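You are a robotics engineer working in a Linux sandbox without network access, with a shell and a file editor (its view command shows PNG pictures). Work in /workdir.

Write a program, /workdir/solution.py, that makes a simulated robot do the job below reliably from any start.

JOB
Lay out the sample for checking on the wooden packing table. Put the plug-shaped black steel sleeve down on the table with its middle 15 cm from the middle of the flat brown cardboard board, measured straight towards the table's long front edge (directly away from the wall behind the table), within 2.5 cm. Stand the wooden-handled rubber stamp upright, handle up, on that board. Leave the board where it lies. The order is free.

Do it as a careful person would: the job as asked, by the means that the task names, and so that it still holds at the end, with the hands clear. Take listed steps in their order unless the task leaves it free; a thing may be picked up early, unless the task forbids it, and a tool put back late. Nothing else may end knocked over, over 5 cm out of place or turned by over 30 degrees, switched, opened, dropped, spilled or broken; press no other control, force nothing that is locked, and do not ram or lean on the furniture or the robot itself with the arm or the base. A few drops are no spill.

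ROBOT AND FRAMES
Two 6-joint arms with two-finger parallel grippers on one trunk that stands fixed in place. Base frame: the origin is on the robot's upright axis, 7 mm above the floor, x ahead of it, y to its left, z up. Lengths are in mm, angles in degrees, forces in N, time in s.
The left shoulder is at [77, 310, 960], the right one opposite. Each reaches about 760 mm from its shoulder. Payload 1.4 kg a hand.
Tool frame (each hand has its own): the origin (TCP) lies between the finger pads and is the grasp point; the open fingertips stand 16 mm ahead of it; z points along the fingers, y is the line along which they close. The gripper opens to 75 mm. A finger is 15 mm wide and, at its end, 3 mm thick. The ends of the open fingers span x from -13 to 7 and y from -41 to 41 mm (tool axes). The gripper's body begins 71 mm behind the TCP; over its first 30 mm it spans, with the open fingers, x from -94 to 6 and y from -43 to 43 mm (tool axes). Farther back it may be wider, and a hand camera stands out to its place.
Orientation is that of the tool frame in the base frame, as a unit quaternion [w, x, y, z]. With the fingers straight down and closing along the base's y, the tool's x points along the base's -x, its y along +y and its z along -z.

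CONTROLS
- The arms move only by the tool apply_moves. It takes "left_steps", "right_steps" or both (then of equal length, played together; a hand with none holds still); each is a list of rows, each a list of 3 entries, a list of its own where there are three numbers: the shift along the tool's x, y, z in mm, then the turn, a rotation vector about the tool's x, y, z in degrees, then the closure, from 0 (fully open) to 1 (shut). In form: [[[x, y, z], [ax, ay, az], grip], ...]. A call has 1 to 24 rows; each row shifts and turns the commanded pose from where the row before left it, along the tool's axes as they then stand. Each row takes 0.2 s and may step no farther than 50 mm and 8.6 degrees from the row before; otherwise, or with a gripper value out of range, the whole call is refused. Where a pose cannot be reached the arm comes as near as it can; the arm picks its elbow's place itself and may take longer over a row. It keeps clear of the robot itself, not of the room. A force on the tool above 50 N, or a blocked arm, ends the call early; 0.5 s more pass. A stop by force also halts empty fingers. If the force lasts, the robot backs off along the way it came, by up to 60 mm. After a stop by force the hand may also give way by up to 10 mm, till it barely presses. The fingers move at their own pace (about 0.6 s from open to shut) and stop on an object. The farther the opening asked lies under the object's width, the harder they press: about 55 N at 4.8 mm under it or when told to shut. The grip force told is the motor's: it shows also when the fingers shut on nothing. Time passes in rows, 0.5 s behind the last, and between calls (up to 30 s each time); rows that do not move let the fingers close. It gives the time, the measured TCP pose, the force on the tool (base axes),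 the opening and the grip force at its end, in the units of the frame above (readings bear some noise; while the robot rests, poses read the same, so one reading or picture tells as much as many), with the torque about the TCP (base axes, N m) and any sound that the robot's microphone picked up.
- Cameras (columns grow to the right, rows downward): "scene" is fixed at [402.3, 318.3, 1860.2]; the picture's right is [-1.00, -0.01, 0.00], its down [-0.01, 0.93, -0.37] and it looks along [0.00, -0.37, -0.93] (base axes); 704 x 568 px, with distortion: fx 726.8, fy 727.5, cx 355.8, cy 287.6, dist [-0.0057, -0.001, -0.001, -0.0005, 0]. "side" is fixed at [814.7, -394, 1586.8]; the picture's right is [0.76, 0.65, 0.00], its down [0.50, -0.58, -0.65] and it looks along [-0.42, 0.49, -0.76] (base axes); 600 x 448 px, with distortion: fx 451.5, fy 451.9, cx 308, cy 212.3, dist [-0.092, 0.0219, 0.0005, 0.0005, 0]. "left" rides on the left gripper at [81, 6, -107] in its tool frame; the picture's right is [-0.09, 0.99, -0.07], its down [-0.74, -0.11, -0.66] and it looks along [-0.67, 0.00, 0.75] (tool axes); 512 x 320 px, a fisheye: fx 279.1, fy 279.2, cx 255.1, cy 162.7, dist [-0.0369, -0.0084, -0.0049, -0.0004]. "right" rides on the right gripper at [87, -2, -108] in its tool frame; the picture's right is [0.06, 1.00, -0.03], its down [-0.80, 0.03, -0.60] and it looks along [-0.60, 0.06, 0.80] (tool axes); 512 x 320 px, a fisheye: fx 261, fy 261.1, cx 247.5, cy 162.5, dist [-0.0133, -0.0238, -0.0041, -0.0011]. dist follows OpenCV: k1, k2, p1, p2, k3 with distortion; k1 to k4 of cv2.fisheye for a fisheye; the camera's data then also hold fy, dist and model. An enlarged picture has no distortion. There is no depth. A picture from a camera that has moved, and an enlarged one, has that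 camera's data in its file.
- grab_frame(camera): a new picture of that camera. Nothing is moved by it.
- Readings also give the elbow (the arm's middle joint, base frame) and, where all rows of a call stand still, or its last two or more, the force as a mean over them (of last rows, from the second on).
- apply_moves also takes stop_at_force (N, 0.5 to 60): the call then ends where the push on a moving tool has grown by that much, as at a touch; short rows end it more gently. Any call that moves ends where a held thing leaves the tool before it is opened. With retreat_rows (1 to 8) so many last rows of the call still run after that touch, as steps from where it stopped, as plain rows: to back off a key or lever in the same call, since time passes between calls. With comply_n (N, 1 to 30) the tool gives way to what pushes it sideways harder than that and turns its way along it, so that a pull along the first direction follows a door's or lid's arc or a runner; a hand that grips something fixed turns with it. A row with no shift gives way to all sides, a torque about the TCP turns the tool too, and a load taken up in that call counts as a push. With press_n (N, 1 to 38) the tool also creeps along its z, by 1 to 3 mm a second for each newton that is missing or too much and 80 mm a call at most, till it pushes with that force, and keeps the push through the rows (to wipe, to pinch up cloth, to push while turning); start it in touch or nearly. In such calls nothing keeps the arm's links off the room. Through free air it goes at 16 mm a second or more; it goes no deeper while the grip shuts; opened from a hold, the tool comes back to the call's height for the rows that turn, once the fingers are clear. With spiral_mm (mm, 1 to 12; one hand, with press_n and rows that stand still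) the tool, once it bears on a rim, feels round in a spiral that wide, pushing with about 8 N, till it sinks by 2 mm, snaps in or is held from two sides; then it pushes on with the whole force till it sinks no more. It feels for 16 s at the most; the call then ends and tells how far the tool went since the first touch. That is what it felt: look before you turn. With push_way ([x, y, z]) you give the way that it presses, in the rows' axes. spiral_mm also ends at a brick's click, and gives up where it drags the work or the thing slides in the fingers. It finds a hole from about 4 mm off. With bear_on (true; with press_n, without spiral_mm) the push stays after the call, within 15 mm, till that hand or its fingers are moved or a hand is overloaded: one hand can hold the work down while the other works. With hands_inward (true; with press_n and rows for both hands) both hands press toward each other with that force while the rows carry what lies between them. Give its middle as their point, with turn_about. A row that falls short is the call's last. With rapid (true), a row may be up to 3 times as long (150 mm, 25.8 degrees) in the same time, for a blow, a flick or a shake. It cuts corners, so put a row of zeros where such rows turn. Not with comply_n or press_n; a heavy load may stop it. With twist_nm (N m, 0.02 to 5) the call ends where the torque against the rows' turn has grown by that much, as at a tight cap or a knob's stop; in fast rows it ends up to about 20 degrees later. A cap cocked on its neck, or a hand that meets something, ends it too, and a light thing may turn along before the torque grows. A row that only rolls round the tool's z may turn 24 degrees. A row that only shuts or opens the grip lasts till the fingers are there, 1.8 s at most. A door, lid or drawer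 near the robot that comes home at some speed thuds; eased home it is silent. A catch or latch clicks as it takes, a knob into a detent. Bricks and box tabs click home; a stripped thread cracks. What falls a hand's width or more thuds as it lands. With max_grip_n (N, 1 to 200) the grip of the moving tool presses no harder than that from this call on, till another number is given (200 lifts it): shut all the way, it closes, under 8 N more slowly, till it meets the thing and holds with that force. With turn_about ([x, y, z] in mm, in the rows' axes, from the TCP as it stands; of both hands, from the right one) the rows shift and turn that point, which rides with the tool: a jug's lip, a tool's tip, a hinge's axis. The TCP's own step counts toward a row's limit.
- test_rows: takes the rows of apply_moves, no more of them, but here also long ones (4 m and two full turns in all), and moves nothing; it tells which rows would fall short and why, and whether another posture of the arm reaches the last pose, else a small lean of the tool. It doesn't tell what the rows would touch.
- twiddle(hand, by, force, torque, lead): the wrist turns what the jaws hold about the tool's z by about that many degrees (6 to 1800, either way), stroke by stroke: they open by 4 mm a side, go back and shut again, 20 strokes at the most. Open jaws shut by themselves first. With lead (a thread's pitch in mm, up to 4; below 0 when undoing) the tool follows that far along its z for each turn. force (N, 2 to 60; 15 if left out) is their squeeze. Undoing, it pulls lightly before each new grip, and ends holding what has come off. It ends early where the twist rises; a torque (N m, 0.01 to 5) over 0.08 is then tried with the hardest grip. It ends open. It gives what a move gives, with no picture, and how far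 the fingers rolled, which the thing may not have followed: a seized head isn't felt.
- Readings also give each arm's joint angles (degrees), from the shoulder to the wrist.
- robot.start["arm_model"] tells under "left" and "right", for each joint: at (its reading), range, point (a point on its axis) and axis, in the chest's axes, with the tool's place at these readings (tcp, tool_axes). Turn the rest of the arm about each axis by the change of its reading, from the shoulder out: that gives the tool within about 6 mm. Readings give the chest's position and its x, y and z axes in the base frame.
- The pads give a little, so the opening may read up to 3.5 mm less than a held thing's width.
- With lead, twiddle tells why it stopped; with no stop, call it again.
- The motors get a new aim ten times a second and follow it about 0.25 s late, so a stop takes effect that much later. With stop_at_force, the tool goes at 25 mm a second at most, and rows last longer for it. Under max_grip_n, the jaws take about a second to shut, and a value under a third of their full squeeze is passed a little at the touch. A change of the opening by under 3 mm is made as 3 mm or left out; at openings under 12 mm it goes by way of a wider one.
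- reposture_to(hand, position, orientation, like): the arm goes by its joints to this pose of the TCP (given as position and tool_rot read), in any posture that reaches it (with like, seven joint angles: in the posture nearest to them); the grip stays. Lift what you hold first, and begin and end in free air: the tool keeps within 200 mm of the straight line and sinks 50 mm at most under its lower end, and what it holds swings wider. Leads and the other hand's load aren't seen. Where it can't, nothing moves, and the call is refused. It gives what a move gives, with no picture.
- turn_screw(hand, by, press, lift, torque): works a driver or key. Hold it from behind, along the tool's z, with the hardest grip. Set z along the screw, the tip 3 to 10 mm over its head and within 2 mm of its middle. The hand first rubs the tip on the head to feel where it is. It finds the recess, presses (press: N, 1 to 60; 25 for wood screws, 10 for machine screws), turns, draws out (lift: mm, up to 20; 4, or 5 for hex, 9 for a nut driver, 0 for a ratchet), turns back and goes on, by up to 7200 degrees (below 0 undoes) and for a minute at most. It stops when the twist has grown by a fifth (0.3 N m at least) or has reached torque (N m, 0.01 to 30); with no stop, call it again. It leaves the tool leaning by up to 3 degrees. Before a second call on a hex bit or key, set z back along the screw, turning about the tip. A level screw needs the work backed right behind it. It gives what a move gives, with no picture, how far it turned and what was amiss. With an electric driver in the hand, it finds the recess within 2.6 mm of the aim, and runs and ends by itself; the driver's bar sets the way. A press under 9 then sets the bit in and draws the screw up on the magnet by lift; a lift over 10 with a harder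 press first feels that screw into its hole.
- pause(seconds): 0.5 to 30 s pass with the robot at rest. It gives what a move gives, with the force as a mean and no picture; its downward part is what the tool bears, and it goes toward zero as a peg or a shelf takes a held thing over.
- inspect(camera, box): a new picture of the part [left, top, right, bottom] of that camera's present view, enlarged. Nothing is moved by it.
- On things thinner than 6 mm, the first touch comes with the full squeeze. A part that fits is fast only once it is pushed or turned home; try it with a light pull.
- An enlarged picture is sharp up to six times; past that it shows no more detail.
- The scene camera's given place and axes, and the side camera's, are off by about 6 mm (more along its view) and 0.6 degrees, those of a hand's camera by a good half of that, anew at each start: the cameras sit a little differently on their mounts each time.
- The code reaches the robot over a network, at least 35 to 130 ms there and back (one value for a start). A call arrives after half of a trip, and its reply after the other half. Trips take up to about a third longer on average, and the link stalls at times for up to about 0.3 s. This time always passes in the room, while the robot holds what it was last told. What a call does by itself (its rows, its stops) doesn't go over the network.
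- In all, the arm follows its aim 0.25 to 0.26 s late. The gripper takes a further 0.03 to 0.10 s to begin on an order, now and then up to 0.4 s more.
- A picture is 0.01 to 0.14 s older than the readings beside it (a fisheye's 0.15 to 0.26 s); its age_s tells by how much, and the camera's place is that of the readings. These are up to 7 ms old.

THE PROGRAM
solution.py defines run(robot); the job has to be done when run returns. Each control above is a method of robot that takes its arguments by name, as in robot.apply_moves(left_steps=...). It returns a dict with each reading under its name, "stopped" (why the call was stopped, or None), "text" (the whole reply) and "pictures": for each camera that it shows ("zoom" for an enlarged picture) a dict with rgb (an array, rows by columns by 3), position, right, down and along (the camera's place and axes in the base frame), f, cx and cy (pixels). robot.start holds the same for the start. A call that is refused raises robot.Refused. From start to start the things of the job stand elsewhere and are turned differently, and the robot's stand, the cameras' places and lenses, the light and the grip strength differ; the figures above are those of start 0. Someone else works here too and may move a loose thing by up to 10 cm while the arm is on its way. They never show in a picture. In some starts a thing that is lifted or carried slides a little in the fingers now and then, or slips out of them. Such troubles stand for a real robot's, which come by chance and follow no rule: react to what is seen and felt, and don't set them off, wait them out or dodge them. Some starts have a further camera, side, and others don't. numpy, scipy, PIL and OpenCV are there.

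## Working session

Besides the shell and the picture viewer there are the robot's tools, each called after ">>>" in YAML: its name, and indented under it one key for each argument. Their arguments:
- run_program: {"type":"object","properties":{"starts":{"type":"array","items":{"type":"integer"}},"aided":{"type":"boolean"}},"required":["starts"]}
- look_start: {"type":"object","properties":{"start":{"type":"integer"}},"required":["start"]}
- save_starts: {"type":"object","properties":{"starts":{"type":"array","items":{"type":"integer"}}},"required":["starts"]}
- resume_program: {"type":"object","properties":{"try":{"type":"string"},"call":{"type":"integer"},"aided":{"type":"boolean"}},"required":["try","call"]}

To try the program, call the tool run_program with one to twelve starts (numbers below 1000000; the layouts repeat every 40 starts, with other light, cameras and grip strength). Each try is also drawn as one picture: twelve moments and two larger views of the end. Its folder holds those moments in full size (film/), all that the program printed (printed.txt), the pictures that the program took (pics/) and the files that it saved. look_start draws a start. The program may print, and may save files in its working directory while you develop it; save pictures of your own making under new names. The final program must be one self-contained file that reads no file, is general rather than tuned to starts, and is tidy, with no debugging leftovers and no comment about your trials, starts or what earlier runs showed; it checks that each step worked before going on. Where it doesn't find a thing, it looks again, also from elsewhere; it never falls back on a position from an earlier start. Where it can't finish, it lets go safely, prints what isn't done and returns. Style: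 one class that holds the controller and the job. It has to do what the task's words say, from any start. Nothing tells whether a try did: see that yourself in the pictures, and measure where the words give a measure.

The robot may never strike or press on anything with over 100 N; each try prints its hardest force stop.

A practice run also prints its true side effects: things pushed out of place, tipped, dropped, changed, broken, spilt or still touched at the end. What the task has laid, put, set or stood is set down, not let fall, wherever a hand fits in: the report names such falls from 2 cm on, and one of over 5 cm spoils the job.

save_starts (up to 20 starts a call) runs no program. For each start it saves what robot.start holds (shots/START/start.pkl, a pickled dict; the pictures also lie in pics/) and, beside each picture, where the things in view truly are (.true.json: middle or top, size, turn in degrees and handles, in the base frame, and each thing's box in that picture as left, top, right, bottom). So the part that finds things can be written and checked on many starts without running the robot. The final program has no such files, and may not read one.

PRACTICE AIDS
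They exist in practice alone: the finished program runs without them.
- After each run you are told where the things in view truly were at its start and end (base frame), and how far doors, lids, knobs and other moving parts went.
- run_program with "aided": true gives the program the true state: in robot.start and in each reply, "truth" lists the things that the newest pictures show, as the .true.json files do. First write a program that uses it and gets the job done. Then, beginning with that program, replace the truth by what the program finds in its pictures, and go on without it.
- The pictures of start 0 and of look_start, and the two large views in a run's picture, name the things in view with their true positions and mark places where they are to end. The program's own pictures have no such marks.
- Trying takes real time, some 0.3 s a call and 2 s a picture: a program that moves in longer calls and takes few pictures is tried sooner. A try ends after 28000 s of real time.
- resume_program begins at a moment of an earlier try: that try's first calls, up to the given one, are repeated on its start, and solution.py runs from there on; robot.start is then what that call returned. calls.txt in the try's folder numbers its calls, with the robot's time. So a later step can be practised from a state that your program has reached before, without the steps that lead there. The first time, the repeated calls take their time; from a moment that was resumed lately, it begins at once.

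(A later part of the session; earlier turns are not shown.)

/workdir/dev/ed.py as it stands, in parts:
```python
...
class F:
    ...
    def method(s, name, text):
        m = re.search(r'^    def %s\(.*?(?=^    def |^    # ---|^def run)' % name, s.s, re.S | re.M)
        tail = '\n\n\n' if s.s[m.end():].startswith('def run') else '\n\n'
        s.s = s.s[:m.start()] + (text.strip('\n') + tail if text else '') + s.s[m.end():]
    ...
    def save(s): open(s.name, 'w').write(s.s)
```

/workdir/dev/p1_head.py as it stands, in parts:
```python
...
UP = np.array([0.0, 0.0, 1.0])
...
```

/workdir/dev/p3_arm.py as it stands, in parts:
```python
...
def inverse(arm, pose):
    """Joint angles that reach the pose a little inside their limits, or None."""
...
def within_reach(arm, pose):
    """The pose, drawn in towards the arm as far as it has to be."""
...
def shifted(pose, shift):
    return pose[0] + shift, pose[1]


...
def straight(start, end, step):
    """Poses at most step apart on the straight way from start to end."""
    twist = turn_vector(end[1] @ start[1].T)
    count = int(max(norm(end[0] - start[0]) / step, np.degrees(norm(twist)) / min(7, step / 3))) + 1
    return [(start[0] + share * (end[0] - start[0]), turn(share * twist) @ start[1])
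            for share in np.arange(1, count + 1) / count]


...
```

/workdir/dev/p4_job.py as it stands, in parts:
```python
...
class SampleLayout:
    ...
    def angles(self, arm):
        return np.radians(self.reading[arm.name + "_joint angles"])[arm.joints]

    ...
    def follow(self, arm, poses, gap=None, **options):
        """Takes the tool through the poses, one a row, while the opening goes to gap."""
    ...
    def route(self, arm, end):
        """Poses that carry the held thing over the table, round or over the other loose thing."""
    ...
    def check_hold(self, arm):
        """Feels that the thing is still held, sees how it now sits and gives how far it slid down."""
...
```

```bash
cd /workdir/dev && cat p2_vision.py
```

```text
# ---------------------------------------------------------------- the things

# Nominal shapes, as convex parts over an origin on the table. Their scale is measured.
TABLE_HEIGHT = 885.0
BOARD_SIZE = np.array([150.0, 75.0, 5.0])
KNOB = np.array([0.0, 0.0, 61.5])
STAMP_PARTS = [block(62, 29, 2.5, 17.2, 2), lathe((8.5, 17), (7.1, 34.5)),
               lathe((7.1, 34.5), (15.7, 59.5), (15.6, 64.5), (13.6, 69.5), (9.3, 73.8), (0, 78))]
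BORE_RADIUS = 7.0


def fallen_stamp(spin, height, slope):
    """The stamp lying on its knob and on one side of its block."""
    parts = [laid_down(part @ turn(UP * spin).T, 39, height, slope) for part in STAMP_PARTS]
    return SimpleNamespace(kind="stamp", parts=parts, grip=laid_down(KNOB, 39, height, slope),
                           width=31.5, period=2 * np.pi)


SHAPES = {
    "board": SimpleNamespace(kind="board", parts=[block(*BOARD_SIZE[:2], 0, BOARD_SIZE[2])],
                             grip=UP * BOARD_SIZE[2], period=np.pi),
    "sleeve": SimpleNamespace(kind="sleeve", parts=[laid_down(lathe((12, 0), (12, 80)), 40, 12)],
                              grip=UP * 12, width=24, period=np.pi),
    "stamp": SimpleNamespace(kind="stamp", parts=STAMP_PARTS, grip=KNOB, width=31.5, period=np.pi),
    "stamp on its side": fallen_stamp(np.pi / 2, 15.2, 0.02),
    "stamp on its end": fallen_stamp(0.0, 22.5, -0.3),
}
KINDS = ("board", "stamp", "sleeve")


def make_thing(shape, position, yaw=0.0, scale=1.0):
    return SimpleNamespace(shape=shape, kind=SHAPES[shape].kind, pos=np.array(position, float),
                           rot=turn(UP * yaw), scale=scale, match=0.0)


def placed(thing, points):
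    """Points of a thing's shape, in the base frame."""
    return thing.pos + thing.scale * np.asarray(points) @ thing.rot.T


def placed_parts(thing):
    return [placed(thing, part) for part in SHAPES[thing.shape].parts]


def grip_point(thing):
    return placed(thing, SHAPES[thing.shape].grip)


# ---------------------------------------------------------------- cameras

def make_view(picture):
    """A picture with its camera. Its tone is log brightness, log red/green and log green/blue."""
    rgb = cv2.GaussianBlur(np.asarray(picture["rgb"], np.float32), (0, 0), 0.65)
    red, green, blue = np.moveaxis(np.log(rgb + 4), 2, 0)
    return SimpleNamespace(
        tone=np.dstack([(red + green + blue) / 3, red - green, green - blue]),
        hidden=np.zeros(red.shape, bool), size=np.array(red.shape[::-1]),
        pos=np.array(picture["position"], float),
        axes=np.array([picture["right"], picture["down"], picture["along"]], float).T,
        focal=np.array([picture["f"], picture.get("fy", picture["f"])], float),
        centre=np.array([picture["cx"], picture["cy"]], float),
        dist=np.array(picture.get("dist", np.zeros(5)), float),
        fisheye=picture.get("model") == "fisheye")


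def project(view, points):
    x, y, z = ((np.atleast_2d(points) - view.pos) @ view.axes).T
    if view.fisheye:
        r = np.hypot(x, y) + 1e-9
        a = np.minimum(np.arctan2(r, z), 1.4)
        gain = a * np.polyval([*view.dist[::-1], 1], a * a) / r
        return np.c_[x * gain, y * gain] * view.focal + view.centre
    k1, k2, p1, p2, k3 = view.dist
    x, y = np.clip([x, y] / np.maximum(z, 1), -1.5, 1.5)
    r2 = x * x + y * y
    gain = 1 + r2 * (k1 + r2 * (k2 + r2 * k3)) + 2 * (p1 * y + p2 * x)
    return np.c_[x * gain + p2 * r2, y * gain + p1 * r2] * view.focal + view.centre


def on_level(view, pixels, z):
    """Where the rays of these pixels meet the level z; very far off if they don't."""
    flat = ((np.atleast_2d(pixels) - view.centre) / view.focal).reshape(-1, 1, 2)
    undistort = cv2.fisheye.undistortPoints if view.fisheye else cv2.undistortPoints
    flat = undistort(flat, np.eye(3), view.dist)[:, 0]
    rays = np.c_[flat, np.ones(len(flat))] @ view.axes.T
    return view.pos + rays * ((z - view.pos[2]) / np.minimum(rays[:, 2], -1e-3))[:, None]


def pixels_per_mm(view, point):
    return view.focal[0] / norm(point - view.pos)


def in_picture(view, pixels, margin=1):
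    return np.all((pixels >= margin) & (pixels <= view.size - 1 - margin), axis=-1)


def sample(image, pixels):
    grid = np.asarray(pixels, np.float32)
    return cv2.remap(np.asarray(image, np.float32), grid.reshape(len(grid), -1, 2), None,
                     cv2.INTER_LINEAR, borderMode=cv2.BORDER_REPLICATE)


def visible(view, pixels):
    return in_picture(view, pixels) & (sample(view.hidden, pixels)[:, 0] < 0.01)


# ---------------------------------------------------------------- the table

def wood_mask(view, margin):
    """The largest patch of colour that is warm and bright, to within the margin."""
    tone = cv2.GaussianBlur(view.tone, (0, 0), 1.0)
    warmth = tone @ [0.1, 1, 0.4]
    warm = (warmth > np.percentile(warmth[~view.hidden], 88) - margin) & ~view.hidden
    warm &= tone[..., 0] > np.median(tone[..., 0][warm]) - 4.5 * margin
    labels, count = ndimage.label(ndimage.binary_opening(warm, iterations=2))
    return labels == 1 + np.argmax(np.bincount(labels.ravel(), minlength=count + 2)[1:])


def front_edge(view, wood, z):
    """The table's longest edge that faces the robot: a point on it and its outward direction."""
    contours = cv2.findContours(wood.astype(np.uint8), cv2.RETR_EXTERNAL, cv2.CHAIN_APPROX_NONE)[0]
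    if not contours:
        return None
    rim = max(contours, key=len)[:, 0]
    rim = rim[in_picture(view, rim, 4)]
    if len(rim) < 100:
        return None
    points = on_level(view, rim, z)
    inner = on_level(view, np.argwhere(wood)[::97, ::-1], z)
    best, longest = None, 12
    for a, b in zip(points[::5], np.roll(points, 60, axis=0)[::5]):
        out = unit(np.cross(b - a, UP))
        for tolerance in (8, 5, 4):
            near = points[np.abs((points - a) @ out) < tolerance]
            if len(near) < 3:
                break
            a = near.mean(axis=0)
            out = np.r_[np.linalg.eigh(np.cov(near[:, :2].T))[1][:, 0], 0]
        out = -out * np.sign(a @ out)
        length = len(np.unique(near @ np.cross(out, UP) // 20))
        if length > longest and np.mean((inner - a) @ out > 10) < 0.03:
            best, longest = SimpleNamespace(point=a, out=out, length=length), length
    return best


def find_table(view, z):
    """The table's wood and front edge, at the margin for shadows that leaves that edge longest."""
    woods = [wood_mask(view, margin) for margin in (0.15, 0.19, 0.23)]
    tables = [(wood, front_edge(view, wood, z)) for wood in woods]
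    return max(tables, key=lambda table: table[1].length if table[1] else 0)


def find_obstacles(view):
    """The spots behind the table's edge where something bulky stands, as a tree of x, y."""
    grid = np.moveaxis(np.mgrid[-1200:1201:15, -1200:1201:15, 0:1], 0, -1)[:, :, 0]
    spots = grid.reshape(-1, 3) + UP * view.edge.point[2]
    foot, top = project(view, spots), project(view, spots + 60 * UP)
    covered = (sample(view.wood, foot) + sample(view.wood, top))[:, 0] < 0.5
    covered = (covered | ~in_picture(view, foot)) & ((spots - view.edge.point) @ view.edge.out < -15)
    bulky = ndimage.binary_opening(covered.reshape(grid.shape[:2]), np.ones((8, 8))).ravel()
    return KDTree(spots[bulky & visible(view, foot), :2])


# ---------------------------------------------------------------- finding things

def likeness(kind, tint, density):
    """Each pixel's look: 0 like the table, 1 like the thing. tint is its tone less the table's.

    The glint along the sleeve and the label on the stamp are filled in from their surroundings.
    """
    def filled(like, radius):
        disc = cv2.getStructuringElement(cv2.MORPH_ELLIPSE, (2 * int(radius * density + 0.5) + 1,) * 2)
        return cv2.morphologyEx(like, cv2.MORPH_CLOSE, disc)

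    light, red, yellow = np.moveaxis(tint, -1, 0)
    if kind == "sleeve":
        like = filled((1 - np.exp(light)) / 0.55 - 0.35, 4.5)
    elif kind == "stamp":
        like = np.minimum.reduce([(red + 0.3 * yellow) / 0.22, 3 * (light + 1.7), 6 * (yellow + 0.12),
                                  5 * (0.75 - red)])
        like = np.where(like < -0.1, filled(like, 6), like)
    else:
        like = (0.5 * red + yellow - 0.15 * np.maximum(light, -0.3)) / 0.18
        like = np.minimum.reduce([like, 4 * (light + 1.1), 12 * (red + 0.09), 8 * (0.4 - red),
                                  6 * (0.65 - yellow)])
    return np.clip(like, -0.7, 1.7).astype(np.float32)


def decided(like):
    """The likeness pushed towards 0 or 1."""
    return 0.5 + 0.5 * np.tanh((like - 0.53) / 0.22)


def likeness_near(view, thing, edge):
    """The likeness, judged against the colour of the table round the thing."""
    radii = (95, 110, 125) if thing.kind == "board" else (55, 75, 95, 115)
    around = thing.pos + np.vstack([ring(radius, 0, 60) for radius in radii])
    pixels = project(view, around[(around - edge.point) @ edge.out < -15])
    pixels = pixels[visible(view, pixels)] if len(pixels) else pixels
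    if len(pixels) < 8:
        return np.zeros(view.hidden.shape, np.float32)
    tones = sample(view.tone, pixels)[:, 0]
    tones = tones[tones[:, 0] > np.percentile(tones[:, 0], 75) - 0.35]
    return likeness(thing.kind, view.tone - np.median(tones, axis=0), pixels_per_mm(view, thing.pos))


def convex_rim(view, part):
    """The numbers of the corners that bound a convex part in this view, in their order."""
    local = (part - view.pos) @ view.axes
    flat = local[:, :2] / np.maximum(local[:, 2:], 5)
    return cv2.convexHull(flat.astype(np.float32), returnPoints=False).ravel()


def polygons(view, parts):
    """The outlines of convex parts in the picture, bent as the lens bends them."""
    shares = np.arange(5)[:, None] / 5
    rims = [part[convex_rim(view, part), None] for part in parts]
    return [project(view, (rim + shares * (np.roll(rim, -1, axis=0) - rim)).reshape(-1, 3))
            for rim in rims]


def silhouette(outlines, corner, size):
    """The outlines, filled in a window of the picture."""
    mask = np.zeros((size[1], size[0]), np.uint8)
    for pixels in outlines:
        cv2.fillPoly(mask, [np.round((pixels - corner) * 8).astype(np.int32)], 1, shift=3)
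    return mask


def covered_by(view, parts):
    """The pixels that the parts hide, with a margin."""
    return ndimage.binary_dilation(silhouette(polygons(view, parts), 0, view.size), iterations=4)


def stencil(view, thing, margin):
    """The thing's silhouette in a window just round it, and that window's corner."""
    outlines = polygons(view, placed_parts(thing))
    pixels = np.vstack(outlines)
    corner = np.floor(pixels.min(axis=0)).astype(int) - margin
    size = np.ceil(pixels.max(axis=0)).astype(int) + margin + 1 - corner
    return silhouette(outlines, corner, size), corner


def slide(view, like, thing, reach):
    """Shifts the silhouette, by up to reach, to where it stands out most from its surroundings.

    Gives that contrast, from 0 to 1, and the shift in pixels.
    """
    density = pixels_per_mm(view, thing.pos)
    band, span = max(3, int(6 * density)), int(reach * density)
    inside, corner = stencil(view, thing, band)
    outside = cv2.dilate(inside, np.ones((2 * band + 1,) * 2, np.uint8)) - inside
    kernel = (inside / max(inside.sum(), 1) - outside / max(outside.sum(), 1)).astype(np.float32)
    shift, size = np.c_[np.eye(2), span - corner], np.add(inside.shape[::-1], 2 * span).tolist()
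    unseen = cv2.warpAffine(view.hidden.view(np.uint8), shift, size, borderValue=1)
    window = np.where(unseen, 0.25, decided(cv2.warpAffine(like, shift, size))).astype(np.float32)
    _, contrast, _, at = cv2.minMaxLoc(cv2.matchTemplate(window, kernel, cv2.TM_CCORR))
    return contrast, np.array(at) - span


def outline(view, thing):
    """The shape's points on its outline in this view, their outward directions and their roles."""
    mask, corner = stencil(view, thing, 4)
    spacing = max(1.5, 2 * pixels_per_mm(view, thing.pos))
    points, normals = [], []
    for part in SHAPES[thing.shape].parts:
        hull = convex_rim(view, placed(thing, part))
        corners = part[np.r_[hull, hull[0]]]
        along = np.r_[0, np.cumsum(norm(np.diff(project(view, placed(thing, corners)), axis=0)))]
        at = np.arange(spacing / 2, along[-1] - 0.1, spacing)
        here, onward = (np.array([np.interp(at + d, along, column) for column in corners.T]).T
                        for d in (0, 0.1))
        sides = project(view, placed(thing, onward)) - project(view, placed(thing, here))
        points.append(here)
        normals.append(unit(sides[:, ::-1] * [1, -1]))
    points, normals = np.vstack(points), np.vstack(normals)
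    outer = sample(mask, project(view, placed(thing, points)) + 2 * normals - corner)[:, 0] < 0.3
    if thing.kind == "sleeve":
        return sleeve_outline(view, thing, points[outer], normals[outer])
    return points[outer], normals[outer], np.full(outer.sum(), "rim")


def sleeve_outline(view, thing, points, normals):
    """The sleeve's flanks and end face mirror the table; its bore and the end's glint are clear."""
    roles = np.where(np.abs(points[:, 0]) < 39.5, "flank", "rim")
    eye = unit((view.pos - grip_point(thing)) @ thing.rot)
    if abs(eye[0]) < 0.45:
        return points, normals, roles
    end = np.array([40 * np.sign(eye[0]), 0, 12])
    circle = ring(1, 0, 36)[:, ::-1]
    arc = circle[circle @ unit(eye * [0, 1, 1]) > 0.5]
    marks = end + np.vstack([BORE_RADIUS * circle, 12 * arc])
    brighter = np.vstack([circle, -arc]) / 10
    pixels, across, along = (project(view, placed(thing, marks + d))
                             for d in (0, brighter, np.cross(brighter, [1, 0, 0])))
    outwards = unit((along - pixels)[:, ::-1] * [1, -1])
    outwards *= np.sign(np.sum(outwards * (across - pixels), axis=1, keepdims=True))
    keep = np.abs(points[:, 0] - end[0]) > 0.5
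    return (np.vstack([points[keep], marks]), np.vstack([normals[keep], outwards]),
            np.r_[roles[keep], np.full(len(marks), "mark")])


def rim_profiles(view, like, pixels, normals, roles, span):
    """Two signs of the thing's outline, from -span to span times each normal.

    One is a sharp edge there. The other is that the thing's colour ends there.
    """
    def peaks(slope, least):
        return slope ** 2 / (ndimage.maximum_filter1d(slope, 5) ** 2 + least ** 2)

    depth = 4
    steps = np.arange(-span - depth, span + depth + 1)
    along = normals[:, None, ::-1] * [1, -1]
    lines = [pixels[:, None] + normals[:, None] * steps[:, None] + d * along for d in (-1.2, 0, 1.2)]
    tone, like = (np.mean([sample(image, line) for line in lines], axis=0)
                  for image in (view.tone, like))
    light = np.exp(tone[..., 0] - np.percentile(tone[..., 0], 85, axis=1, keepdims=True))
    slopes = np.gradient(tone, axis=1)
    sharp = np.hypot(norm(slopes * [0, 3, 2]) * light, np.gradient(light, axis=1))
    drop = ndimage.correlate1d(like, np.sign(np.arange(depth, -depth - 1, -1)) / depth)
    edges = np.clip(0.3 + 1.6 * drop, 0, 1) * peaks(sharp, 0.03)
    inner, outer = np.percentile(like[:, :span + depth], 60), like[:, -5:].mean(axis=1, keepdims=True)
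    votes = np.tanh((4 * like - 2 * (inner + outer)) / np.maximum(inner - outer, 0.3))
    votes *= np.clip((inner - outer) / 0.7, 0, 1)
    marks = roles == "mark"
    edges[marks], votes[marks] = peaks(np.maximum(slopes[..., 0], 0), 0.1)[marks], 0
    return edges[:, depth:-depth], (np.cumsum(votes, axis=1) - votes / 2)[:, depth:-depth]


def fit_outline(view, like, thing, leeway):
    """Draws the thing's outline onto its rim in the picture, by a narrowing random search.

    leeway is how far its place (3), turn (3) and scale (1) may be expected to change; an eighth
    unknown is how much thinner shiny flanks look. The result's match is about the share of the
    outline that lies on an edge.
    """
    def varied(x):
        d = x[:7] * leeway
        return changed(thing, pos=thing.pos + d[:3], rot=turn(d[3:6]) @ thing.rot,
                       scale=thing.scale * np.exp(d[6]))

    random, x = np.random.default_rng(0), np.zeros(8)
    density = pixels_per_mm(view, thing.pos)
    stride = max(1.0, 0.75 * density)
    for reach in np.maximum([3, 2, 1.5], np.array([6, 3, 1.5]) * density / stride):
        points, normals, roles = outline(view, varied(x))
        pixels = project(view, placed(varied(x), points))
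        seen = visible(view, pixels)
        if seen.sum() < max(12, (0.27 if view.fisheye else 0.4) * len(seen)):
            return changed(thing, match=0.0)
        points, normals, roles, pixels = points[seen], normals[seen], roles[seen], pixels[seen]
        span = int(3 * reach) + 2
        edges, covered = rim_profiles(view, like, pixels, stride * normals, roles, span)
        moved = [project(view, placed(varied(x + d), points)) - pixels for d in np.eye(8) / 100]
        rates = np.sum(moved * normals, axis=2) * 100 / stride
        flanks = (roles == "flank") * density / stride
        step = np.zeros(8)
        spread = np.linalg.inv(np.eye(8) + 3 * rates @ rates.T / len(points) / reach ** 2)
        for blur in np.geomspace(reach / 2.5, 0.3, 12):
            steps = step + random.normal(size=(500, 8)) @ np.linalg.cholesky(spread).T
            offsets = steps @ rates - 1.8 * (1 + np.tanh((x + steps)[:, 7:])) * flanks
            at = np.dstack(np.broadcast_arrays(span + offsets, np.arange(len(points))))
            merit = sample(ndimage.gaussian_filter1d(edges, blur) + 0.1 * covered, at).mean(axis=1)
            best = np.argsort(0.006 * norm(x + steps) ** 2 - merit)[:60]
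            spread = (steps[best] - step).T @ (steps[best] - step) / len(best)
            step = steps[best].mean(axis=0)
        x = x + step
    return changed(varied(x), match=float(sample(edges, at[best[0]]).mean()))


def track(view, expected, edge, reach, loose):
    """Fits a thing of known size, seen from near by, within reach of where it is expected.

    A loose thing is also sought farther off on the table, where it has to fit clearly better.
    """
    like = likeness_near(view, expected, edge)
    point = grip_point(expected)
    pixel = project(view, point)
    across = np.linalg.svd([point - view.pos])[2][1:]
    rates = project(view, point + across) - pixel
    shifts = [np.zeros(3), np.linalg.solve(rates.T, slide(view, like, expected, reach)[1]) @ across]
    if loose:
        shift = on_level(view, pixel + slide(view, like, expected, 110)[1], point[2])[0] - point
        shifts += [shift] * bool(25 < norm(shift) < 160)
    leeway = np.array([4 + reach / 5] * 3 + [0.06, 0.06, 0.1, 0])
    best = changed(expected, match=0.0)
    for shift, margin in zip(shifts, (0, 0.02, 0.07)):
        thing = fit_outline(view, like, changed(expected, pos=expected.pos + shift), leeway)
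        if thing.match > best.match + margin and slide(view, like, thing, 0)[0] > 0.13:
            best = thing
    return best


def best_posture(view, like, kind, position, scale, reach):
    """For each way a thing can rest, its best place and yaw near position; the clearest first."""
    found = []
    for name, shape in SHAPES.items():
        if shape.kind != kind:
            continue
        guesses = [make_thing(name, position, yaw, scale)
                   for yaw in np.arange(0, shape.period, np.pi / 14)]
        results = [slide(view, like, guess, reach) for guess in guesses]
        best = int(np.argmax([contrast for contrast, _ in results]))
        contrast, shift = results[best]
        spot = on_level(view, project(view, position) + shift, position[2])[0]
        found.append(changed(guesses[best], pos=spot, match=contrast))
    return sorted(found, key=lambda thing: -thing.match)


def candidates(view, kind, scale):
    """The places on the table that look most like the thing."""
    wood, edge = view.wood, view.edge
    z = edge.point[2]
    tone = np.where(wood[..., None], view.tone, np.median(view.tone[wood], axis=0))
    small = cv2.resize(tone, None, fx=1 / 12, fy=1 / 12, interpolation=cv2.INTER_AREA)
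    table = cv2.resize(ndimage.median_filter(small, (17, 17, 1)), tuple(view.size.tolist()))
    density = view.focal[0] / (view.pos[2] - z)
    like = likeness(kind, view.tone - table, density)
    top = np.zeros(wood.shape, np.uint8)
    cv2.fillConvexPoly(top, cv2.convexHull(cv2.findNonZero(wood.astype(np.uint8))), 1)
    view = changed(view, hidden=view.hidden | (top == 0))
    marks = np.where(view.hidden, 0.25, decided(like)).astype(np.float32)
    if kind != "board":
        marks = cv2.morphologyEx(marks, cv2.MORPH_TOPHAT, np.ones((int(55 * density),) * 2, np.uint8))
    blur = (25 if kind == "board" else 12) * density
    blobs = cv2.GaussianBlur(marks, (0, 0), blur) - cv2.GaussianBlur(marks, (0, 0), 3 * blur)
    peaks = np.argwhere((blobs == ndimage.maximum_filter(blobs, int(3 * blur))) & (blobs > 0.12))
    found = []
    for peak in sorted(peaks, key=lambda at: -blobs[tuple(at)])[:8]:
        spot = on_level(view, peak[::-1], z)[0]
        if norm(spot[:2]) < 1500 and (spot - edge.point) @ edge.out < 40:
            found.append(best_posture(view, like, kind, spot, scale, 45)[0])
    return sorted((thing for thing in found if thing.match > 0.25), key=lambda thing: -thing.match)


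def measure(view, guess, edge, doubt):
    """Fits a thing that rests on the table near the guess; None if it isn't there.

    doubt is the share by which the guess's scale may be off.
    """
    like = likeness_near(view, guess, edge)
    fits = []
    for start in best_posture(view, like, guess.kind, guess.pos, guess.scale, 40):
        thing = fit_outline(view, like, start, np.array([10, 10, 0, 0, 0, 0.2, doubt]))
        contrast = slide(view, like, thing, 0)[0]
        if thing.match > 0.3 and contrast > 0.35 and abs(np.log(thing.scale / guess.scale)) < 0.2:
            fits.append(changed(thing, match=(thing.match + contrast) / 2))
    return max(fits, key=lambda thing: thing.match, default=None)
```

```bash
cd /workdir/dev && cat p5_debug.py build.sh ed.py last.sh sm.py; ls; ls /workdir
```

```text
# ---- practice-only logging
import pickle, traceback, time
np.set_printoptions(precision=1, suppress=True, linewidth=200)
NAMES = {'board': 'cardboard offcut', 'stamp': 'rubber stamp', 'sleeve': 'steel sleeve'}
def I(v): return '(' + ' '.join('%.0f' % x for x in np.ravel(v)) + ')'
class Spy:
    def __init__(s, r):
        s.r = r; s.start = r.start; s.Refused = r.Refused; s.T = {}; s.job = None; s.up(r.start); s.last = None; s.n = 0
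    def up(s, o):
        for t in o.get('truth') or []:
            p = s.T.get(t['name']); s.T[t['name']] = t
            if p and t['name'] in NAMES.values() and norm(np.subtract(p['centre'], t['centre'])) > 5 and not any(a.holding and NAMES[a.holding.kind] == t['name'] for a in s.job.arms):
                print('  ** moved', t['name'], I(p['centre']), I(t['centre']), 'yaw', p['yaw'], t['yaw'], 'tilt', t['tilt'])
    def __getattr__(s, n):
        def f(**k):
            o = getattr(s.r, n)(**k); s.n += 1; s.up(o); s.last = o
            if n == 'apply_moves':
                for l in o['text'].split('\n'):
                    if not l.startswith(('left_', 'right_', 't:', 'chest', 'truth')) and 'allow a turn' not in l: print('   !!', l[:250])
            return o
        return f
class Debug(SampleLayout):
    log = []
    def tr(s, k): return s.robot.T.get(NAMES[k])
    def follow(s, arm, poses, gap=None, **o):
        try: super().follow(arm, poses, gap, **o)
        finally:
            who = [f.name for f in traceback.extract_stack() if f.name not in ('follow', 'move', 'run', 'transfer', '<module>')][-2:]
            print('  mv c%d %.0f' % (s.robot.n, s.reading['t']), arm.name[0], '/'.join(who), len(poses), I(arm.aim[0]), 'lag', I(s.pose(arm)[0] - arm.aim[0]), 'F', I(s.reading[arm.name + '_force']), 'g', s.reading[arm.name + '_finger_gap'])
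            s.zs.append((s.pose(arm)[0][2], s.pose(arm)[0][2] - arm.aim[0][2]))
    zs = []
    def touch_down(s, arm, *a):
        s.zs = []; p = s.pose(arm)[0]; super().touch_down(arm, *a)
        print(' TOUCH from %.0f' % p[2], 'dz', I(np.array(s.zs)[:, 0] - p[2]), 'lag %.0f' % max(l for _, l in s.zs), 'drift', I((s.pose(arm)[0] - p)[:2]))
        if arm.holding and s.robot.T:
            s.look(arm.name); q = s.tr(arm.holding.kind); print('  resting', I(q['centre']), 'foot %.0f' % (q['foot_top_z'][0] - s.robot.T['packing table top']['top'][2]), 'tilt', q['tilt'])
    def look(s, camera, box=None):
        v = super().look(camera, box); p = s.robot.last['pictures']
        s.log.append(dict(pic=list(p.values())[0], pos=v.pos.copy(), hidden=np.packbits(v.hidden), camera=camera, box=box, truth=dict(s.robot.T), reading={k: x for k, x in s.reading.items() if k not in ('pictures', 'truth', 'arm_model')}, table_z=s.table_z, held=[a.holding.kind for a in s.arms if a.holding]))
        return v
    def examine(s, view, guess, doubt):
        edge = view.edge; t = super().examine(view, guess, doubt); s.log[-1].update(op='examine', guess=changed(guess), edge=changed(edge), res=t and changed(t))
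        print(' %s #%d' % ('check' if s.log[-1]['held'] else 'examine', len(s.log) - 1), view.camera, guess.shape, I(guess.pos), '%.2f' % guess.match, '->', *((t.shape, I(t.pos), 'm%.2f s%.3f' % (t.match, t.scale)) if t else ['None']))
        return t
    def survey(s, *a, **k):
        super().survey(*a, **k)
        T = s.robot.T.get('packing table top'); line = 'SURVEY c%d %s' % (s.robot.n, s.camera)
        line += ' dz %.0f dout %.1f' % (s.table_z - T['top'][2], np.degrees(wrap(heading(s.edge.out) - np.radians(T['yaw'] - 90)))) if T else ' z %.0f out %.1f' % (s.table_z, np.degrees(heading(s.edge.out)))
        for k in KINDS:
            t = s.things[k]; q = s.tr(k); line += ' | %s %s m%.2f' % (t.shape, I(t.pos[:2] - (q['centre'][:2] if q else 0)), t.match)
        print(line, 'sl.err', I((s.things['sleeve'].pos - s.goal('sleeve'))[:2]), 'st.err', I(((s.things['stamp'].pos - s.things['board'].pos) @ s.things['board'].rot)[:2]))
    def sight(s, arm, expected, *a, **k):
        t = None
        try: t = super().sight(arm, expected, *a, **k); return t
        finally:
            s.log[-1].update(op='sight', guess=changed(expected), edge=changed(s.edge), res=t and changed(t), args=a, kw=k); q = s.tr(expected.kind); pos, rot = s.pose(arm)
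            print(' %s #%d' % ('held' if arm.holding else 'sight', len(s.log) - 1), expected.shape, *(('jump', I(t.pos - expected.pos), 'm%.2f' % t.match, 'up', I(np.degrees(t.rot[:2, 2])), 'tool', I((grip_point(t) - pos) @ rot), *(('err', I(t.pos - (q['centre'][:2] + q['foot_top_z'][:1])), 'foot %.0f tilt %.0f' % (q['foot_top_z'][0] - s.robot.T['packing table top']['top'][2], q['tilt'])) if q else ())) if t else ['FAIL']))
    def plan(s, thing, *a, **k):
        t0 = time.time(); p = super().plan(thing, *a, **k)
        if not p and len(a) > 2: return p
        print('PLAN c%d' % s.robot.n, thing.shape, p and (p.arm.name + ' pitch %.0f az %.0f turn %.0f' % tuple(np.degrees([np.arccos(-p.take[2, 2]), heading(p.take[:, 2]), turn_vector(p.change)[2]])) + ' short %.0f nudge %.0f cost %.0f' % (norm(getattr(p, 'short', [0])), norm((p.target - p.goal)[:2]), p.cost) + ' lens %s' % p.arm.lens_shift), '%.1fs' % (time.time() - t0)); return p
JOB = Debug
def run(robot):
    spy = Spy(robot); d = spy.job = JOB(spy)
    try: d.run()
    finally:
        if spy.T:
            b, st, sl = (d.tr(k) for k in KINDS); a = np.radians(spy.T['packing table top']['yaw'] - 90)
            print('RESULT t %.0f sleeve err %.0f' % (d.reading['t'], norm(np.subtract(sl['centre'], b['centre'])[:2] - 150 * np.array([np.cos(a), np.sin(a)]))), 'stamp', I((np.subtract(st['centre'], b['centre']) @ turn(UP * np.radians(b['yaw'])))[:2]), 'relyaw', (st['yaw'] - b['yaw'] + 90) % 180 - 90, 'tilt', st['tilt'])
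        pickle.dump(d.log, open('log.pkl', 'wb')); print('.' + ' ' * 2600)
#!/bin/bash
# build.sh final | debug [extra.py]
cd /workdir/dev
if [ "$1" = final ]; then cat p1_head.py p2_vision.py p3_arm.py p4_job.py > ../solution.py; else cat p1_head.py p2_vision.py p3_arm.py p4_job.py p5_debug.py $2 > ../solution.py; fi
python3 -m py_compile ../solution.py && rm -rf ../__pycache__
import re
class F:
    def __init__(s, name): s.name = '/workdir/dev/' + name; s.s = open(s.name).read()
    def rep(s, a, b, n=1):
        assert s.s.count(a) == n, (a, s.s.count(a)); s.s = s.s.replace(a, b)
    def method(s, name, text):
        m = re.search(r'^    def %s\(.*?(?=^    def |^    # ---|^def run)' % name, s.s, re.S | re.M)
        tail = '\n\n\n' if s.s[m.end():].startswith('def run') else '\n\n'
        s.s = s.s[:m.start()] + (text.strip('\n') + tail if text else '') + s.s[m.end():]
    def func(s, name, text):
        m = re.search(r'^def %s\(.*?(?=^def |^# ---|^@|^[A-Z_]+ =|\Z)' % name, s.s, re.S | re.M)
        s.s = s.s[:m.start()] + (text.strip('\n') + '\n\n\n' if text else '') + s.s[m.end():]
    def save(s): open(s.name, 'w').write(s.s)
python3 /workdir/dev/sm.py $(ls /workdir/runs | tail -1 | cut -c1-3 | sed "s/^0*//") | cut -c1-330; date
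# sm.py RUN : short summary of each start of the run
import sys,glob,re
for r in sys.argv[1:]:
  for d in sorted(glob.glob('/workdir/runs/%03d_start%s'%(int(r.split('_')[0]),(r+'_*').split('_')[1]))):
    print('==',d.split('/')[-1]); cur=[]; first=True
    def flush():
        global cur
        if cur: print('  ',' '.join(cur)); cur=[]
    L=open(d+'/printed.txt').read().split('\n')
    for i,l in enumerate(L):
        if l.startswith('SURVEY'):
            flush(); print(l if first else 'S '+' '.join(re.findall(r'm0\.\d+|on its \w+',l))+' '+l[l.index('sl.err'):]); first=False; plans=0
        elif l.startswith('PLAN'):
            plans+=1
            if plans>1 or 'None' in l.split('lens')[0]: cur.insert(0,re.sub(r' lens.*| short 0| nudge 0','',l[5:])+' |')
        elif l.startswith((' sight',' held')):
            m=re.search(r'#(\d+) (\w+).* m0?(\.\d+|1.00).*tool (\(.*?\))(?:.*foot (\S+))?',l)
            if not m: cur.append(l.strip()); continue
            nxt=next((x for x in L[i+1:] if x.startswith((' sight',' held'))),'')
            if m[2]=='board': cur.append('B'+m[3]+re.search(r'jump (\(.*?\))',l)[1])
            elif l.startswith(' held'): cur.append('H'+m[3]+m[4]+('f'+m[5] if m[5] else ''))
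            else: cur.append(m[3]+(m[4] if nxt.startswith(' held') else ''))
        elif l.startswith(' TOUCH'): cur.append('T'+re.search(r'(-?\d+)\) lag',l)[1]+l[l.index('drift')+6:])
        elif l.startswith('  resting'): cur.append(l[l.index('foot'):])
        elif l.strip(' .') and not l.startswith(('  mv',' examine',' check')): flush(); print(l[:160])
    flush()
build.sh
data.py
e1.py
ed.py
exp_base.py
last.sh
lg.sh
lib0.py
m1.png
m2.png
m3.png
mont.py
old_p2a.py
old_p4a.py
overview.py
p1_head.py
p2_vision.bak18
p2_vision.py
p3_arm.py
p4_job.bak18
p4_job.py
p5_debug.py
showlog.py
sm.py
t1.py
t10.py
t11.py
t12.py
t13.py
t14.py
t15.py
t16.py
t17.py
t18.py
t19.py
t2.py
t20.py
t21.py
t22.py
t23.py
t3.py
t4.py
t5.py
t6.py
t7.py
t8.py
t9.py
vc.py
vl.py
vm.py
vs.py
vt.py
x_fall.py
x_look.py
x_moved.py
dev
pics
runs
shots
solution.py
start0
```

```bash
cd /workdir && for s in 184 166 160; do echo == $s; grep -E "convey|^ held|lift/rise" runs/026_start$s/printed.txt | cut -c1-170; done; cat dev/t23.py | head -40
```

```text
== 184
  mv c23 34 r lift/rise 3 (363 -159 1031) lag (-2 0 -10) F (1 0 -3) g 31.7
  mv c24 35 r lift/rise 2 (363 -159 1041) lag (-2 -0 -10) F (0 1 -4) g 31.7
 held #10 stamp jump (0 0 0) m0.84 up (0 1) tool (0 0 -1) err (2 1 8) foot 25 tilt 1
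  mv c26 37 r convey/glide 6 (415 -141 1042) lag (-6 -2 -9) F (-3 -1 -3) g 31.7
 held #11 stamp jump (1 -1 -0) m0.80 up (0 2) tool (0 0 0) err (3 -0 7) foot 28 tilt 1
  mv c28 40 r convey/glide 7 (472 -120 1042) lag (-6 -1 -9) F (-4 -0 -1) g 31.7
 held #12 stamp jump (-0 -0 0) m0.79 up (0 2) tool (0 0 0) err (2 -1 7) foot 27 tilt 1
  mv c30 41 r convey/glide 6 (524 -102 1043) lag (-3 -1 -5) F (-4 -1 -2) g 31.7
 held #13 stamp jump (1 0 0) m0.76 up (-1 1) tool (0 0 0) err (4 0 6) foot 33 tilt 1
  mv c32 43 r convey/glide 6 (574 -83 1039) lag (-3 0 -3) F (-6 -2 -2) g 31.7
 held #14 stamp jump (0 -0 0) m0.80 up (-1 1) tool (0 0 0) err (4 1 7) foot 30 tilt 0
  mv c34 45 r convey/glide 6 (626 -66 1038) lag (-4 1 -2) F (-6 -2 -3) g 31.7
 held #15 stamp jump (0 0 0) m0.79 up (-1 1) tool (0 0 0) err (4 -0 7) foot 31 tilt 0
  mv c36 47 r convey/glide 6 (679 -48 1038) lag (-4 -0 0) F (-10 -3 -3) g 31.7
 held #16 stamp jump (-0 1 0) m0.82 up (-2 0) tool (0 0 -1) err (3 1 9) foot 31 tilt 0
  mv c38 48 r convey/glide 3 (692 -42 1036) lag (-3 -1 0) F (-8 -3 -3) g 31.7
 held #17 stamp jump (-0 0 0) m0.83 up (-1 0) tool (0 0 -0) err (3 1 9) foot 29 tilt 0
 held #18 board jump (3 4 0) m0.75 up (-2 1) tool (81 2 43) err (9 6 6) foot 0 tilt 0
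  mv c81 97 l lift/rise 4 (573 57 983) lag (-5 -0 -4) F (2 -1 -1) g 24.8
  mv c82 98 l lift/rise 1 (573 57 988) lag (-5 1 -6) F (-8 5 -5) g 24.8
 held #28 sleeve jump (-4 -3 1) m0.70 up (2 1) tool (-13 -3 11) err (-1 -5 10) foot 24 tilt 2
  mv c84 100 l convey/glide 6 (554 16 988) lag (-5 4 -22) F (8 -4 1) g 24.8
 held #29 sleeve jump (-4 2 1) m0.65 up (5 -1) tool (-10 -2 8) err (-7 -6 16) foot 3 tilt 4
  mv c86 102 l convey/glide 7 (535 -27 999) lag (-4 5 -7) F (-6 4 -5) g 24.8
 held #30 sleeve FAIL
  mv c88 104 l convey/glide 3 (529 -39 989) lag (-5 6 -25) F (7 -5 0) g 24.8
 held #31 sleeve jump (0 -0 -0) m0.68 up (5 -1) tool (-10 -2 8) err (-7 -5 17) foot 0 tilt 5
== 166
  mv c22 36 l lift/rise 5 (482 -103 945) lag (-2 0 2) F (-5 6 -2) g 29.6
 held #9 stamp jump (-0 0 1) m0.72 up (3 -2) tool (1 -0 -1) err (0 7 -2) foot 29 tilt 1
  mv c24 38 l convey/glide 6 (510 -57 945) lag (-2 -0 -11) F (5 -4 1) g 29.6
 held #10 stamp jump (1 -1 -1) m0.70 up (4 -1) tool (1 1 1) err (1 7 -2) foot 16 tilt 2
  mv c26 40 l convey/glide 7 (538 -11 959) lag (-2 1 -11) F (7 -4 2) g 29.6
 held #11 stamp jump (-1 0 0) m0.72 up (4 -1) tool (1 0 -0) err (-1 6 -2) foot 30 tilt 2
  mv c28 42 l convey/glide 6 (567 34 960) lag (-3 -0 -10) F (-2 1 -3) g 29.6
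 held #12 stamp jump (2 -0 -0) m0.76 up (4 -1) tool (0 0 1) err (-0 6 -3) foot 33 tilt 2
  mv c30 44 l convey/glide 5 (589 69 959) lag (-2 0 2) F (-10 3 -4) g 29.6
 held #13 stamp jump (1 -1 -0) m0.79 up (3 -0) tool (-0 0 2) err (1 4 -4) foot 45 tilt 1
 held #14 board jump (2 -5 -5) m0.74 up (1 -1) tool (60 -5 85) err (2 3 -8) foot 0 tilt 0
  mv c76 92 l lift/rise 4 (502 190 902) lag (-5 1 -8) F (-4 1 -3) g 22.8
  mv c77 93 l lift/rise 1 (502 190 910) lag (-4 0 -7) F (3 -2 -2) g 22.8
 held #24 sleeve jump (-0 -0 0) m0.87 up (5 0) tool (0 0 8) err (1 3 -2) foot 25 tilt 2
  mv c79 95 l convey/glide 6 (482 141 910) lag (-2 0 -11) F (5 -1 -2) g 22.8
 held #25 sleeve jump (-0 0 0) m0.81 up (5 1) tool (0 0 8) err (1 3 -1) foot 21 tilt 2
  mv c81 97 l convey/glide 6 (460 93 913) lag (-5 2 -11) F (-1 2 -4) g 22.8
 held #26 sleeve jump (-2 -0 2) m0.82 up (6 1) tool (2 1 6) err (-1 3 1) foot 24 tilt 2
  mv c83 99 l convey/glide 6 (442 42 911) lag (-3 1 -2) F (-5 4 -2) g 22.8
 held #27 sleeve jump (2 1 -2) m0.87 up (4 1) tool (0 1 8) err (2 5 -2) foot 31 tilt 2
== 160
  mv c23 30 r lift/rise 4 (431 -173 912) lag (-3 -0 -7) F (0 0 -1) g 29.4
  mv c24 30 r lift/rise 1 (431 -173 919) lag (-3 0 -6) F (0 -1 -3) g 29.4
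 held #11 stamp jump (7 -0 -2) m0.64 up (6 0) tool (-5 -1 12) err (9 -8 -20) foot 26 tilt 1
  mv c26 32 r convey/glide 6 (481 -152 920) lag (-5 0 -3) F (-4 -1 0) g 29.4
 held #12 stamp jump (4 1 -2) m0.66 up (4 -0) tool (-5 -1 15) err (13 -7 -22) foot 31 tilt 1
  mv c28 34 r convey/glide 6 (535 -130 920) lag (-4 1 -0) F (-5 -1 0) g 29.4
 held #13 stamp jump (-1 -0 1) m0.70 up (4 0) tool (-5 -0 13) err (13 -6 -21) foot 34 tilt 2
  mv c30 36 r convey/glide 6 (585 -109 917) lag (-2 1 1) F (-5 -1 -1) g 29.4
 held #14 stamp jump (2 1 -1) m0.73 up (2 -0) tool (-5 -0 15) err (15 -4 -22) foot 33 tilt 2
  mv c32 38 r convey/glide 6 (633 -88 918) lag (-2 1 2) F (-6 -2 -0) g 29.4
 held #15 stamp jump (-0 -0 0) m0.73 up (2 0) tool (-5 -0 15) err (14 -4 -21) foot 33 tilt 3
  mv c34 40 r convey/glide 6 (684 -66 918) lag (-2 2 2) F (-8 -2 -2) g 29.4
 held #16 stamp jump (-10 -6 4) m0.84 up (5 4) tool (-4 -0 7) err (-1 -13 -13) foot 29 tilt 3
 held #17 board jump (-5 9 -0) m0.60 up (3 2) tool (65 9 65) err (-3 -1 -20) foot 0 tilt 0
 held #18 stamp jump (-1 -0 1) m0.86 up (6 4) tool (-4 -0 6) err (-4 -11 -11) foot 30 tilt 3
 held #19 board jump (-1 2 1) m0.70 up (3 2) tool (68 7 61) err (-3 1 -19) foot 0 tilt 0
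 held #20 stamp jump (0 -0 -1) m0.85 up (6 5) tool (-4 -0 7) err (-4 -11 -11) foot 30 tilt 3
 held #21 board FAIL
  mv c91 92 r lift/rise 4 (386 127 881) lag (-2 -2 -7) F (-4 -6 -2) g 22.5
  mv c92 93 r lift/rise 1 (386 127 888) lag (-2 -2 -7) F (-4 -4 -3) g 22.5
 held #35 sleeve jump (-2 -1 2) m0.91 up (7 2) tool (1 -0 5) err (5 -19 -5) foot 24 tilt 2
  mv c94 95 r convey/glide 6 (421 83 887) lag (-5 -2 -14) F (4 6 -0) g 22.5
 held #36 sleeve jump (0 -0 -0) m0.89 up (8 3) tool (1 -0 5) err (5 -19 -5) foot 16 tilt 3
  mv c96 97 r convey/glide 7 (457 38 894) lag (-5 -2 -16) F (5 5 -1) g 22.5
 held #37 sleeve jump (-0 0 -0) m0.92 up (8 3) tool (1 -0 5) err (3 -17 -5) foot 21 tilt 3
  mv c98 99 r convey/glide 6 (492 -6 896) lag (-6 -1 -15) F (5 3 -1) g 22.5
 held #38 sleeve jump (-0 0 0) m0.92 up (8 2) tool (1 -0 5) err (1 -15 -5) foot 24 tilt 4
  mv c100 101 r convey/glide 6 (527 -51 895) lag (-7 -2 -15) F (3 4 -2) g 22.5
 held #39 sleeve jump (1 -0 -1) m0.90 up (8 2) tool (1 -1 6) err (2 -12 -7) foot 24 tilt 4
  mv c102 103 r convey/glide 5 (554 -83 895) lag (-5 1 -4) F (2 1 -1) g 22.5
 held #40 sleeve jump (-1 -0 1) m0.92 up (7 1) tool (1 -1 6) err (-1 -11 -6) foot 35 tilt 3
from vl import *
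import re
R=[]
for d in sorted(glob.glob('/workdir/runs/026*')):
    L=pickle.load(open(d+'/log.pkl','rb')); P=open(d+'/printed.txt').read().split('\n'); prev=None; line=d[-3:]
    for a,b in zip(P,P[1:]):
        m=re.match(r' held #(\d+) (stamp|sleeve)',b); g=re.search(r'lag \((\S+) (\S+) (\S+)\)',a)
        if not m or not g: continue
        e=L[int(m[1])]; q=np.array(e['reading'][e['camera']+'_joint angles'])[[1,3,4]]
        if 'convey' in a: line+=' [%+.0f %+.0f %+.0f]%s'%(*(q-prev),g[3]); R.append([*(q-prev),m[2]=='sleeve',float(g[3]),pl,l0])
        elif 'rise' in a: line+='\n   %s %s'%(m[2],g[3]); l0=float(g[3])
        prev=q; pl=float(g[3])
    print(line)
R=np.array(R); X=np.c_[np.tanh(R[:,:3]/1.0),R[:,3],np.ones(len(R))]
for X in (X,np.c_[X,R[:,6]]):
    w=np.linalg.lstsq(X,R[:,4],rcond=None)[0]; print(w,np.std(X@w-R[:,4]),np.abs(X@w-R[:,4]).max(),np.std(R[:,4]-R[:,5]))
```

```bash
cd /workdir/dev && python3 t23.py | cut -c1-260
```

```text
160
   stamp -6 [+9 -11 -1]-3 [+10 -13 +1]-0 [+10 -15 +3]1 [+11 -19 +8]2 [+16 -28 +12]2
   sleeve -7 [-4 +10 -6]-14 [-3 +4 -2]-16 [-1 +1 -1]-15 [+1 -1 -1]-15 [+1 -4 +1]-4
163
   stamp -7 [+12 -10 -2]-5 [+12 -12 -0]-2 [+11 -13 +1]-1 [+10 -15 +4]0 [+13 -20 +7]1 [+7 -13 +6]2
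   sleeve -5 [-5 +11 -6]-14 [-4 +5 -2]-14 [-2 +4 -2]-15
165
   stamp -10 [-0 -1 -1]-0 [+4 -3 -3]0 [+4 -5 +0]2 [+6 -8 +2]2 [+6 -10 +3]3 [+9 -14 +6]4 [+13 -24 +11]4 [+4 -8 +4]4
   sleeve -14 [+7 -13 +2]-2 [+12 -17 +5]-2
166
   stamp 2 [-2 +5 -2]-11 [-1 -1 +2]-11 [+0 -1 +0]-10 [+1 -4 +2]2
   sleeve -7 [-0 +1 +0]-11 [-0 -0 +2]-11 [+3 -6 +4]-2
169
   stamp -10 [+6 -6 -2]-6 [+10 -11 -1]-3 [+8 -10 +1]-2 [+11 -16 +5]-1 [+10 -17 +6]-2
   sleeve -6 [-12 +23 -10]-17 [-9 +13 -4]-17 [-6 +9 -3]-17 [-6 +8 -2]-14 [-3 +5 -1]-15 [-2 +2 +0]-11
170
   stamp -11 [+4 -6 +1]-2 [+6 -7 +1]-1 [+7 -11 +4]-1 [+8 -13 +5]-1 [+10 -17 +7]0 [+11 -22 +10]1
   sleeve -13 [+9 -16 +5]-3 [+13 -19 +6]-4 [+4 -7 +3]-3
184
   stamp -10 [+13 -8 -5]-9 [+14 -11 -3]-9 [+12 -13 -0]-5 [+11 -14 +2]-3 [+12 -18 +6]-2 [+16 -28 +11]0 [+6 -11 +5]0
   sleeve -6 [-2 +7 -6]-22 [+1 -8 +3]-7 [+0 +6 -4]-25
185
   stamp -9 [+8 -10 +1]-3 [+10 -11 +1]-2 [+9 -14 +4]-2 [+10 -17 +8]-1 [+12 -21 +9]1 [+14 -26 +12]3
   sleeve -10 [-7 +13 -7]-16 [-5 +8 -4]-18 [-2 +4 -2]-17 [-2 +3 -2]-17 [+0 +0 +0]-18
[ 1.19 -2.63  2.58 -4.47 -6.18] 2.8737042994503974 9.140726476566226 5.329013120638686
[ 0.25 -2.86  2.69 -5.17 -7.48 -0.23] 2.812005388975275 8.168560434857731 5.329013120638686
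```

```bash
cd /workdir/dev && cp p4_job.py p4_job.bak26 && python3 - <<'E'
from ed import F
f=F('p4_job.py')
f.method('glide','''
    def glide(self, arm, *poses, gap=None, step=8, sag=(-12, 18)):
        """Follows the poses, aiming beyond them by as much as the soft joints now trail.

        sag bounds how far the tool is taken to hang below its aim.
        """
        lead = np.clip(arm.aim[0] - self.pose(arm)[0], [-12, -12, sag[0]], [12, 12, sag[1]])
        way = [arm.aim]
        for pose in poses:
            way += straight(way[-1], within_reach(arm, shifted(pose, lead)), step)
        self.follow(arm, way[1:] + way[-1:] * 2, gap)
''')
f.method('convey','''
    def convey(self, arm, end):
        """Carries the held thing low over the table, in legs, making up for sagging and sliding.

        The arm sags least while its elbow is stretching.
        """
        way, slid = self.route(arm, end), 0.0
        for first in range(0, len(way), 4):
            leg = [shifted(pose, UP * slid) for pose in way[first:first + 4]]
            stretch = self.angles(arm)[2] - inverse(arm, within_reach(arm, leg[-1]))[2]
            self.glide(arm, *leg, step=17, sag=(0, 10) if stretch > np.radians(2.5) else (15, 22))
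            slid += self.check_hold(arm)
''')
f.save()
E
./build.sh debug && echo ok
```

```text
ok
```

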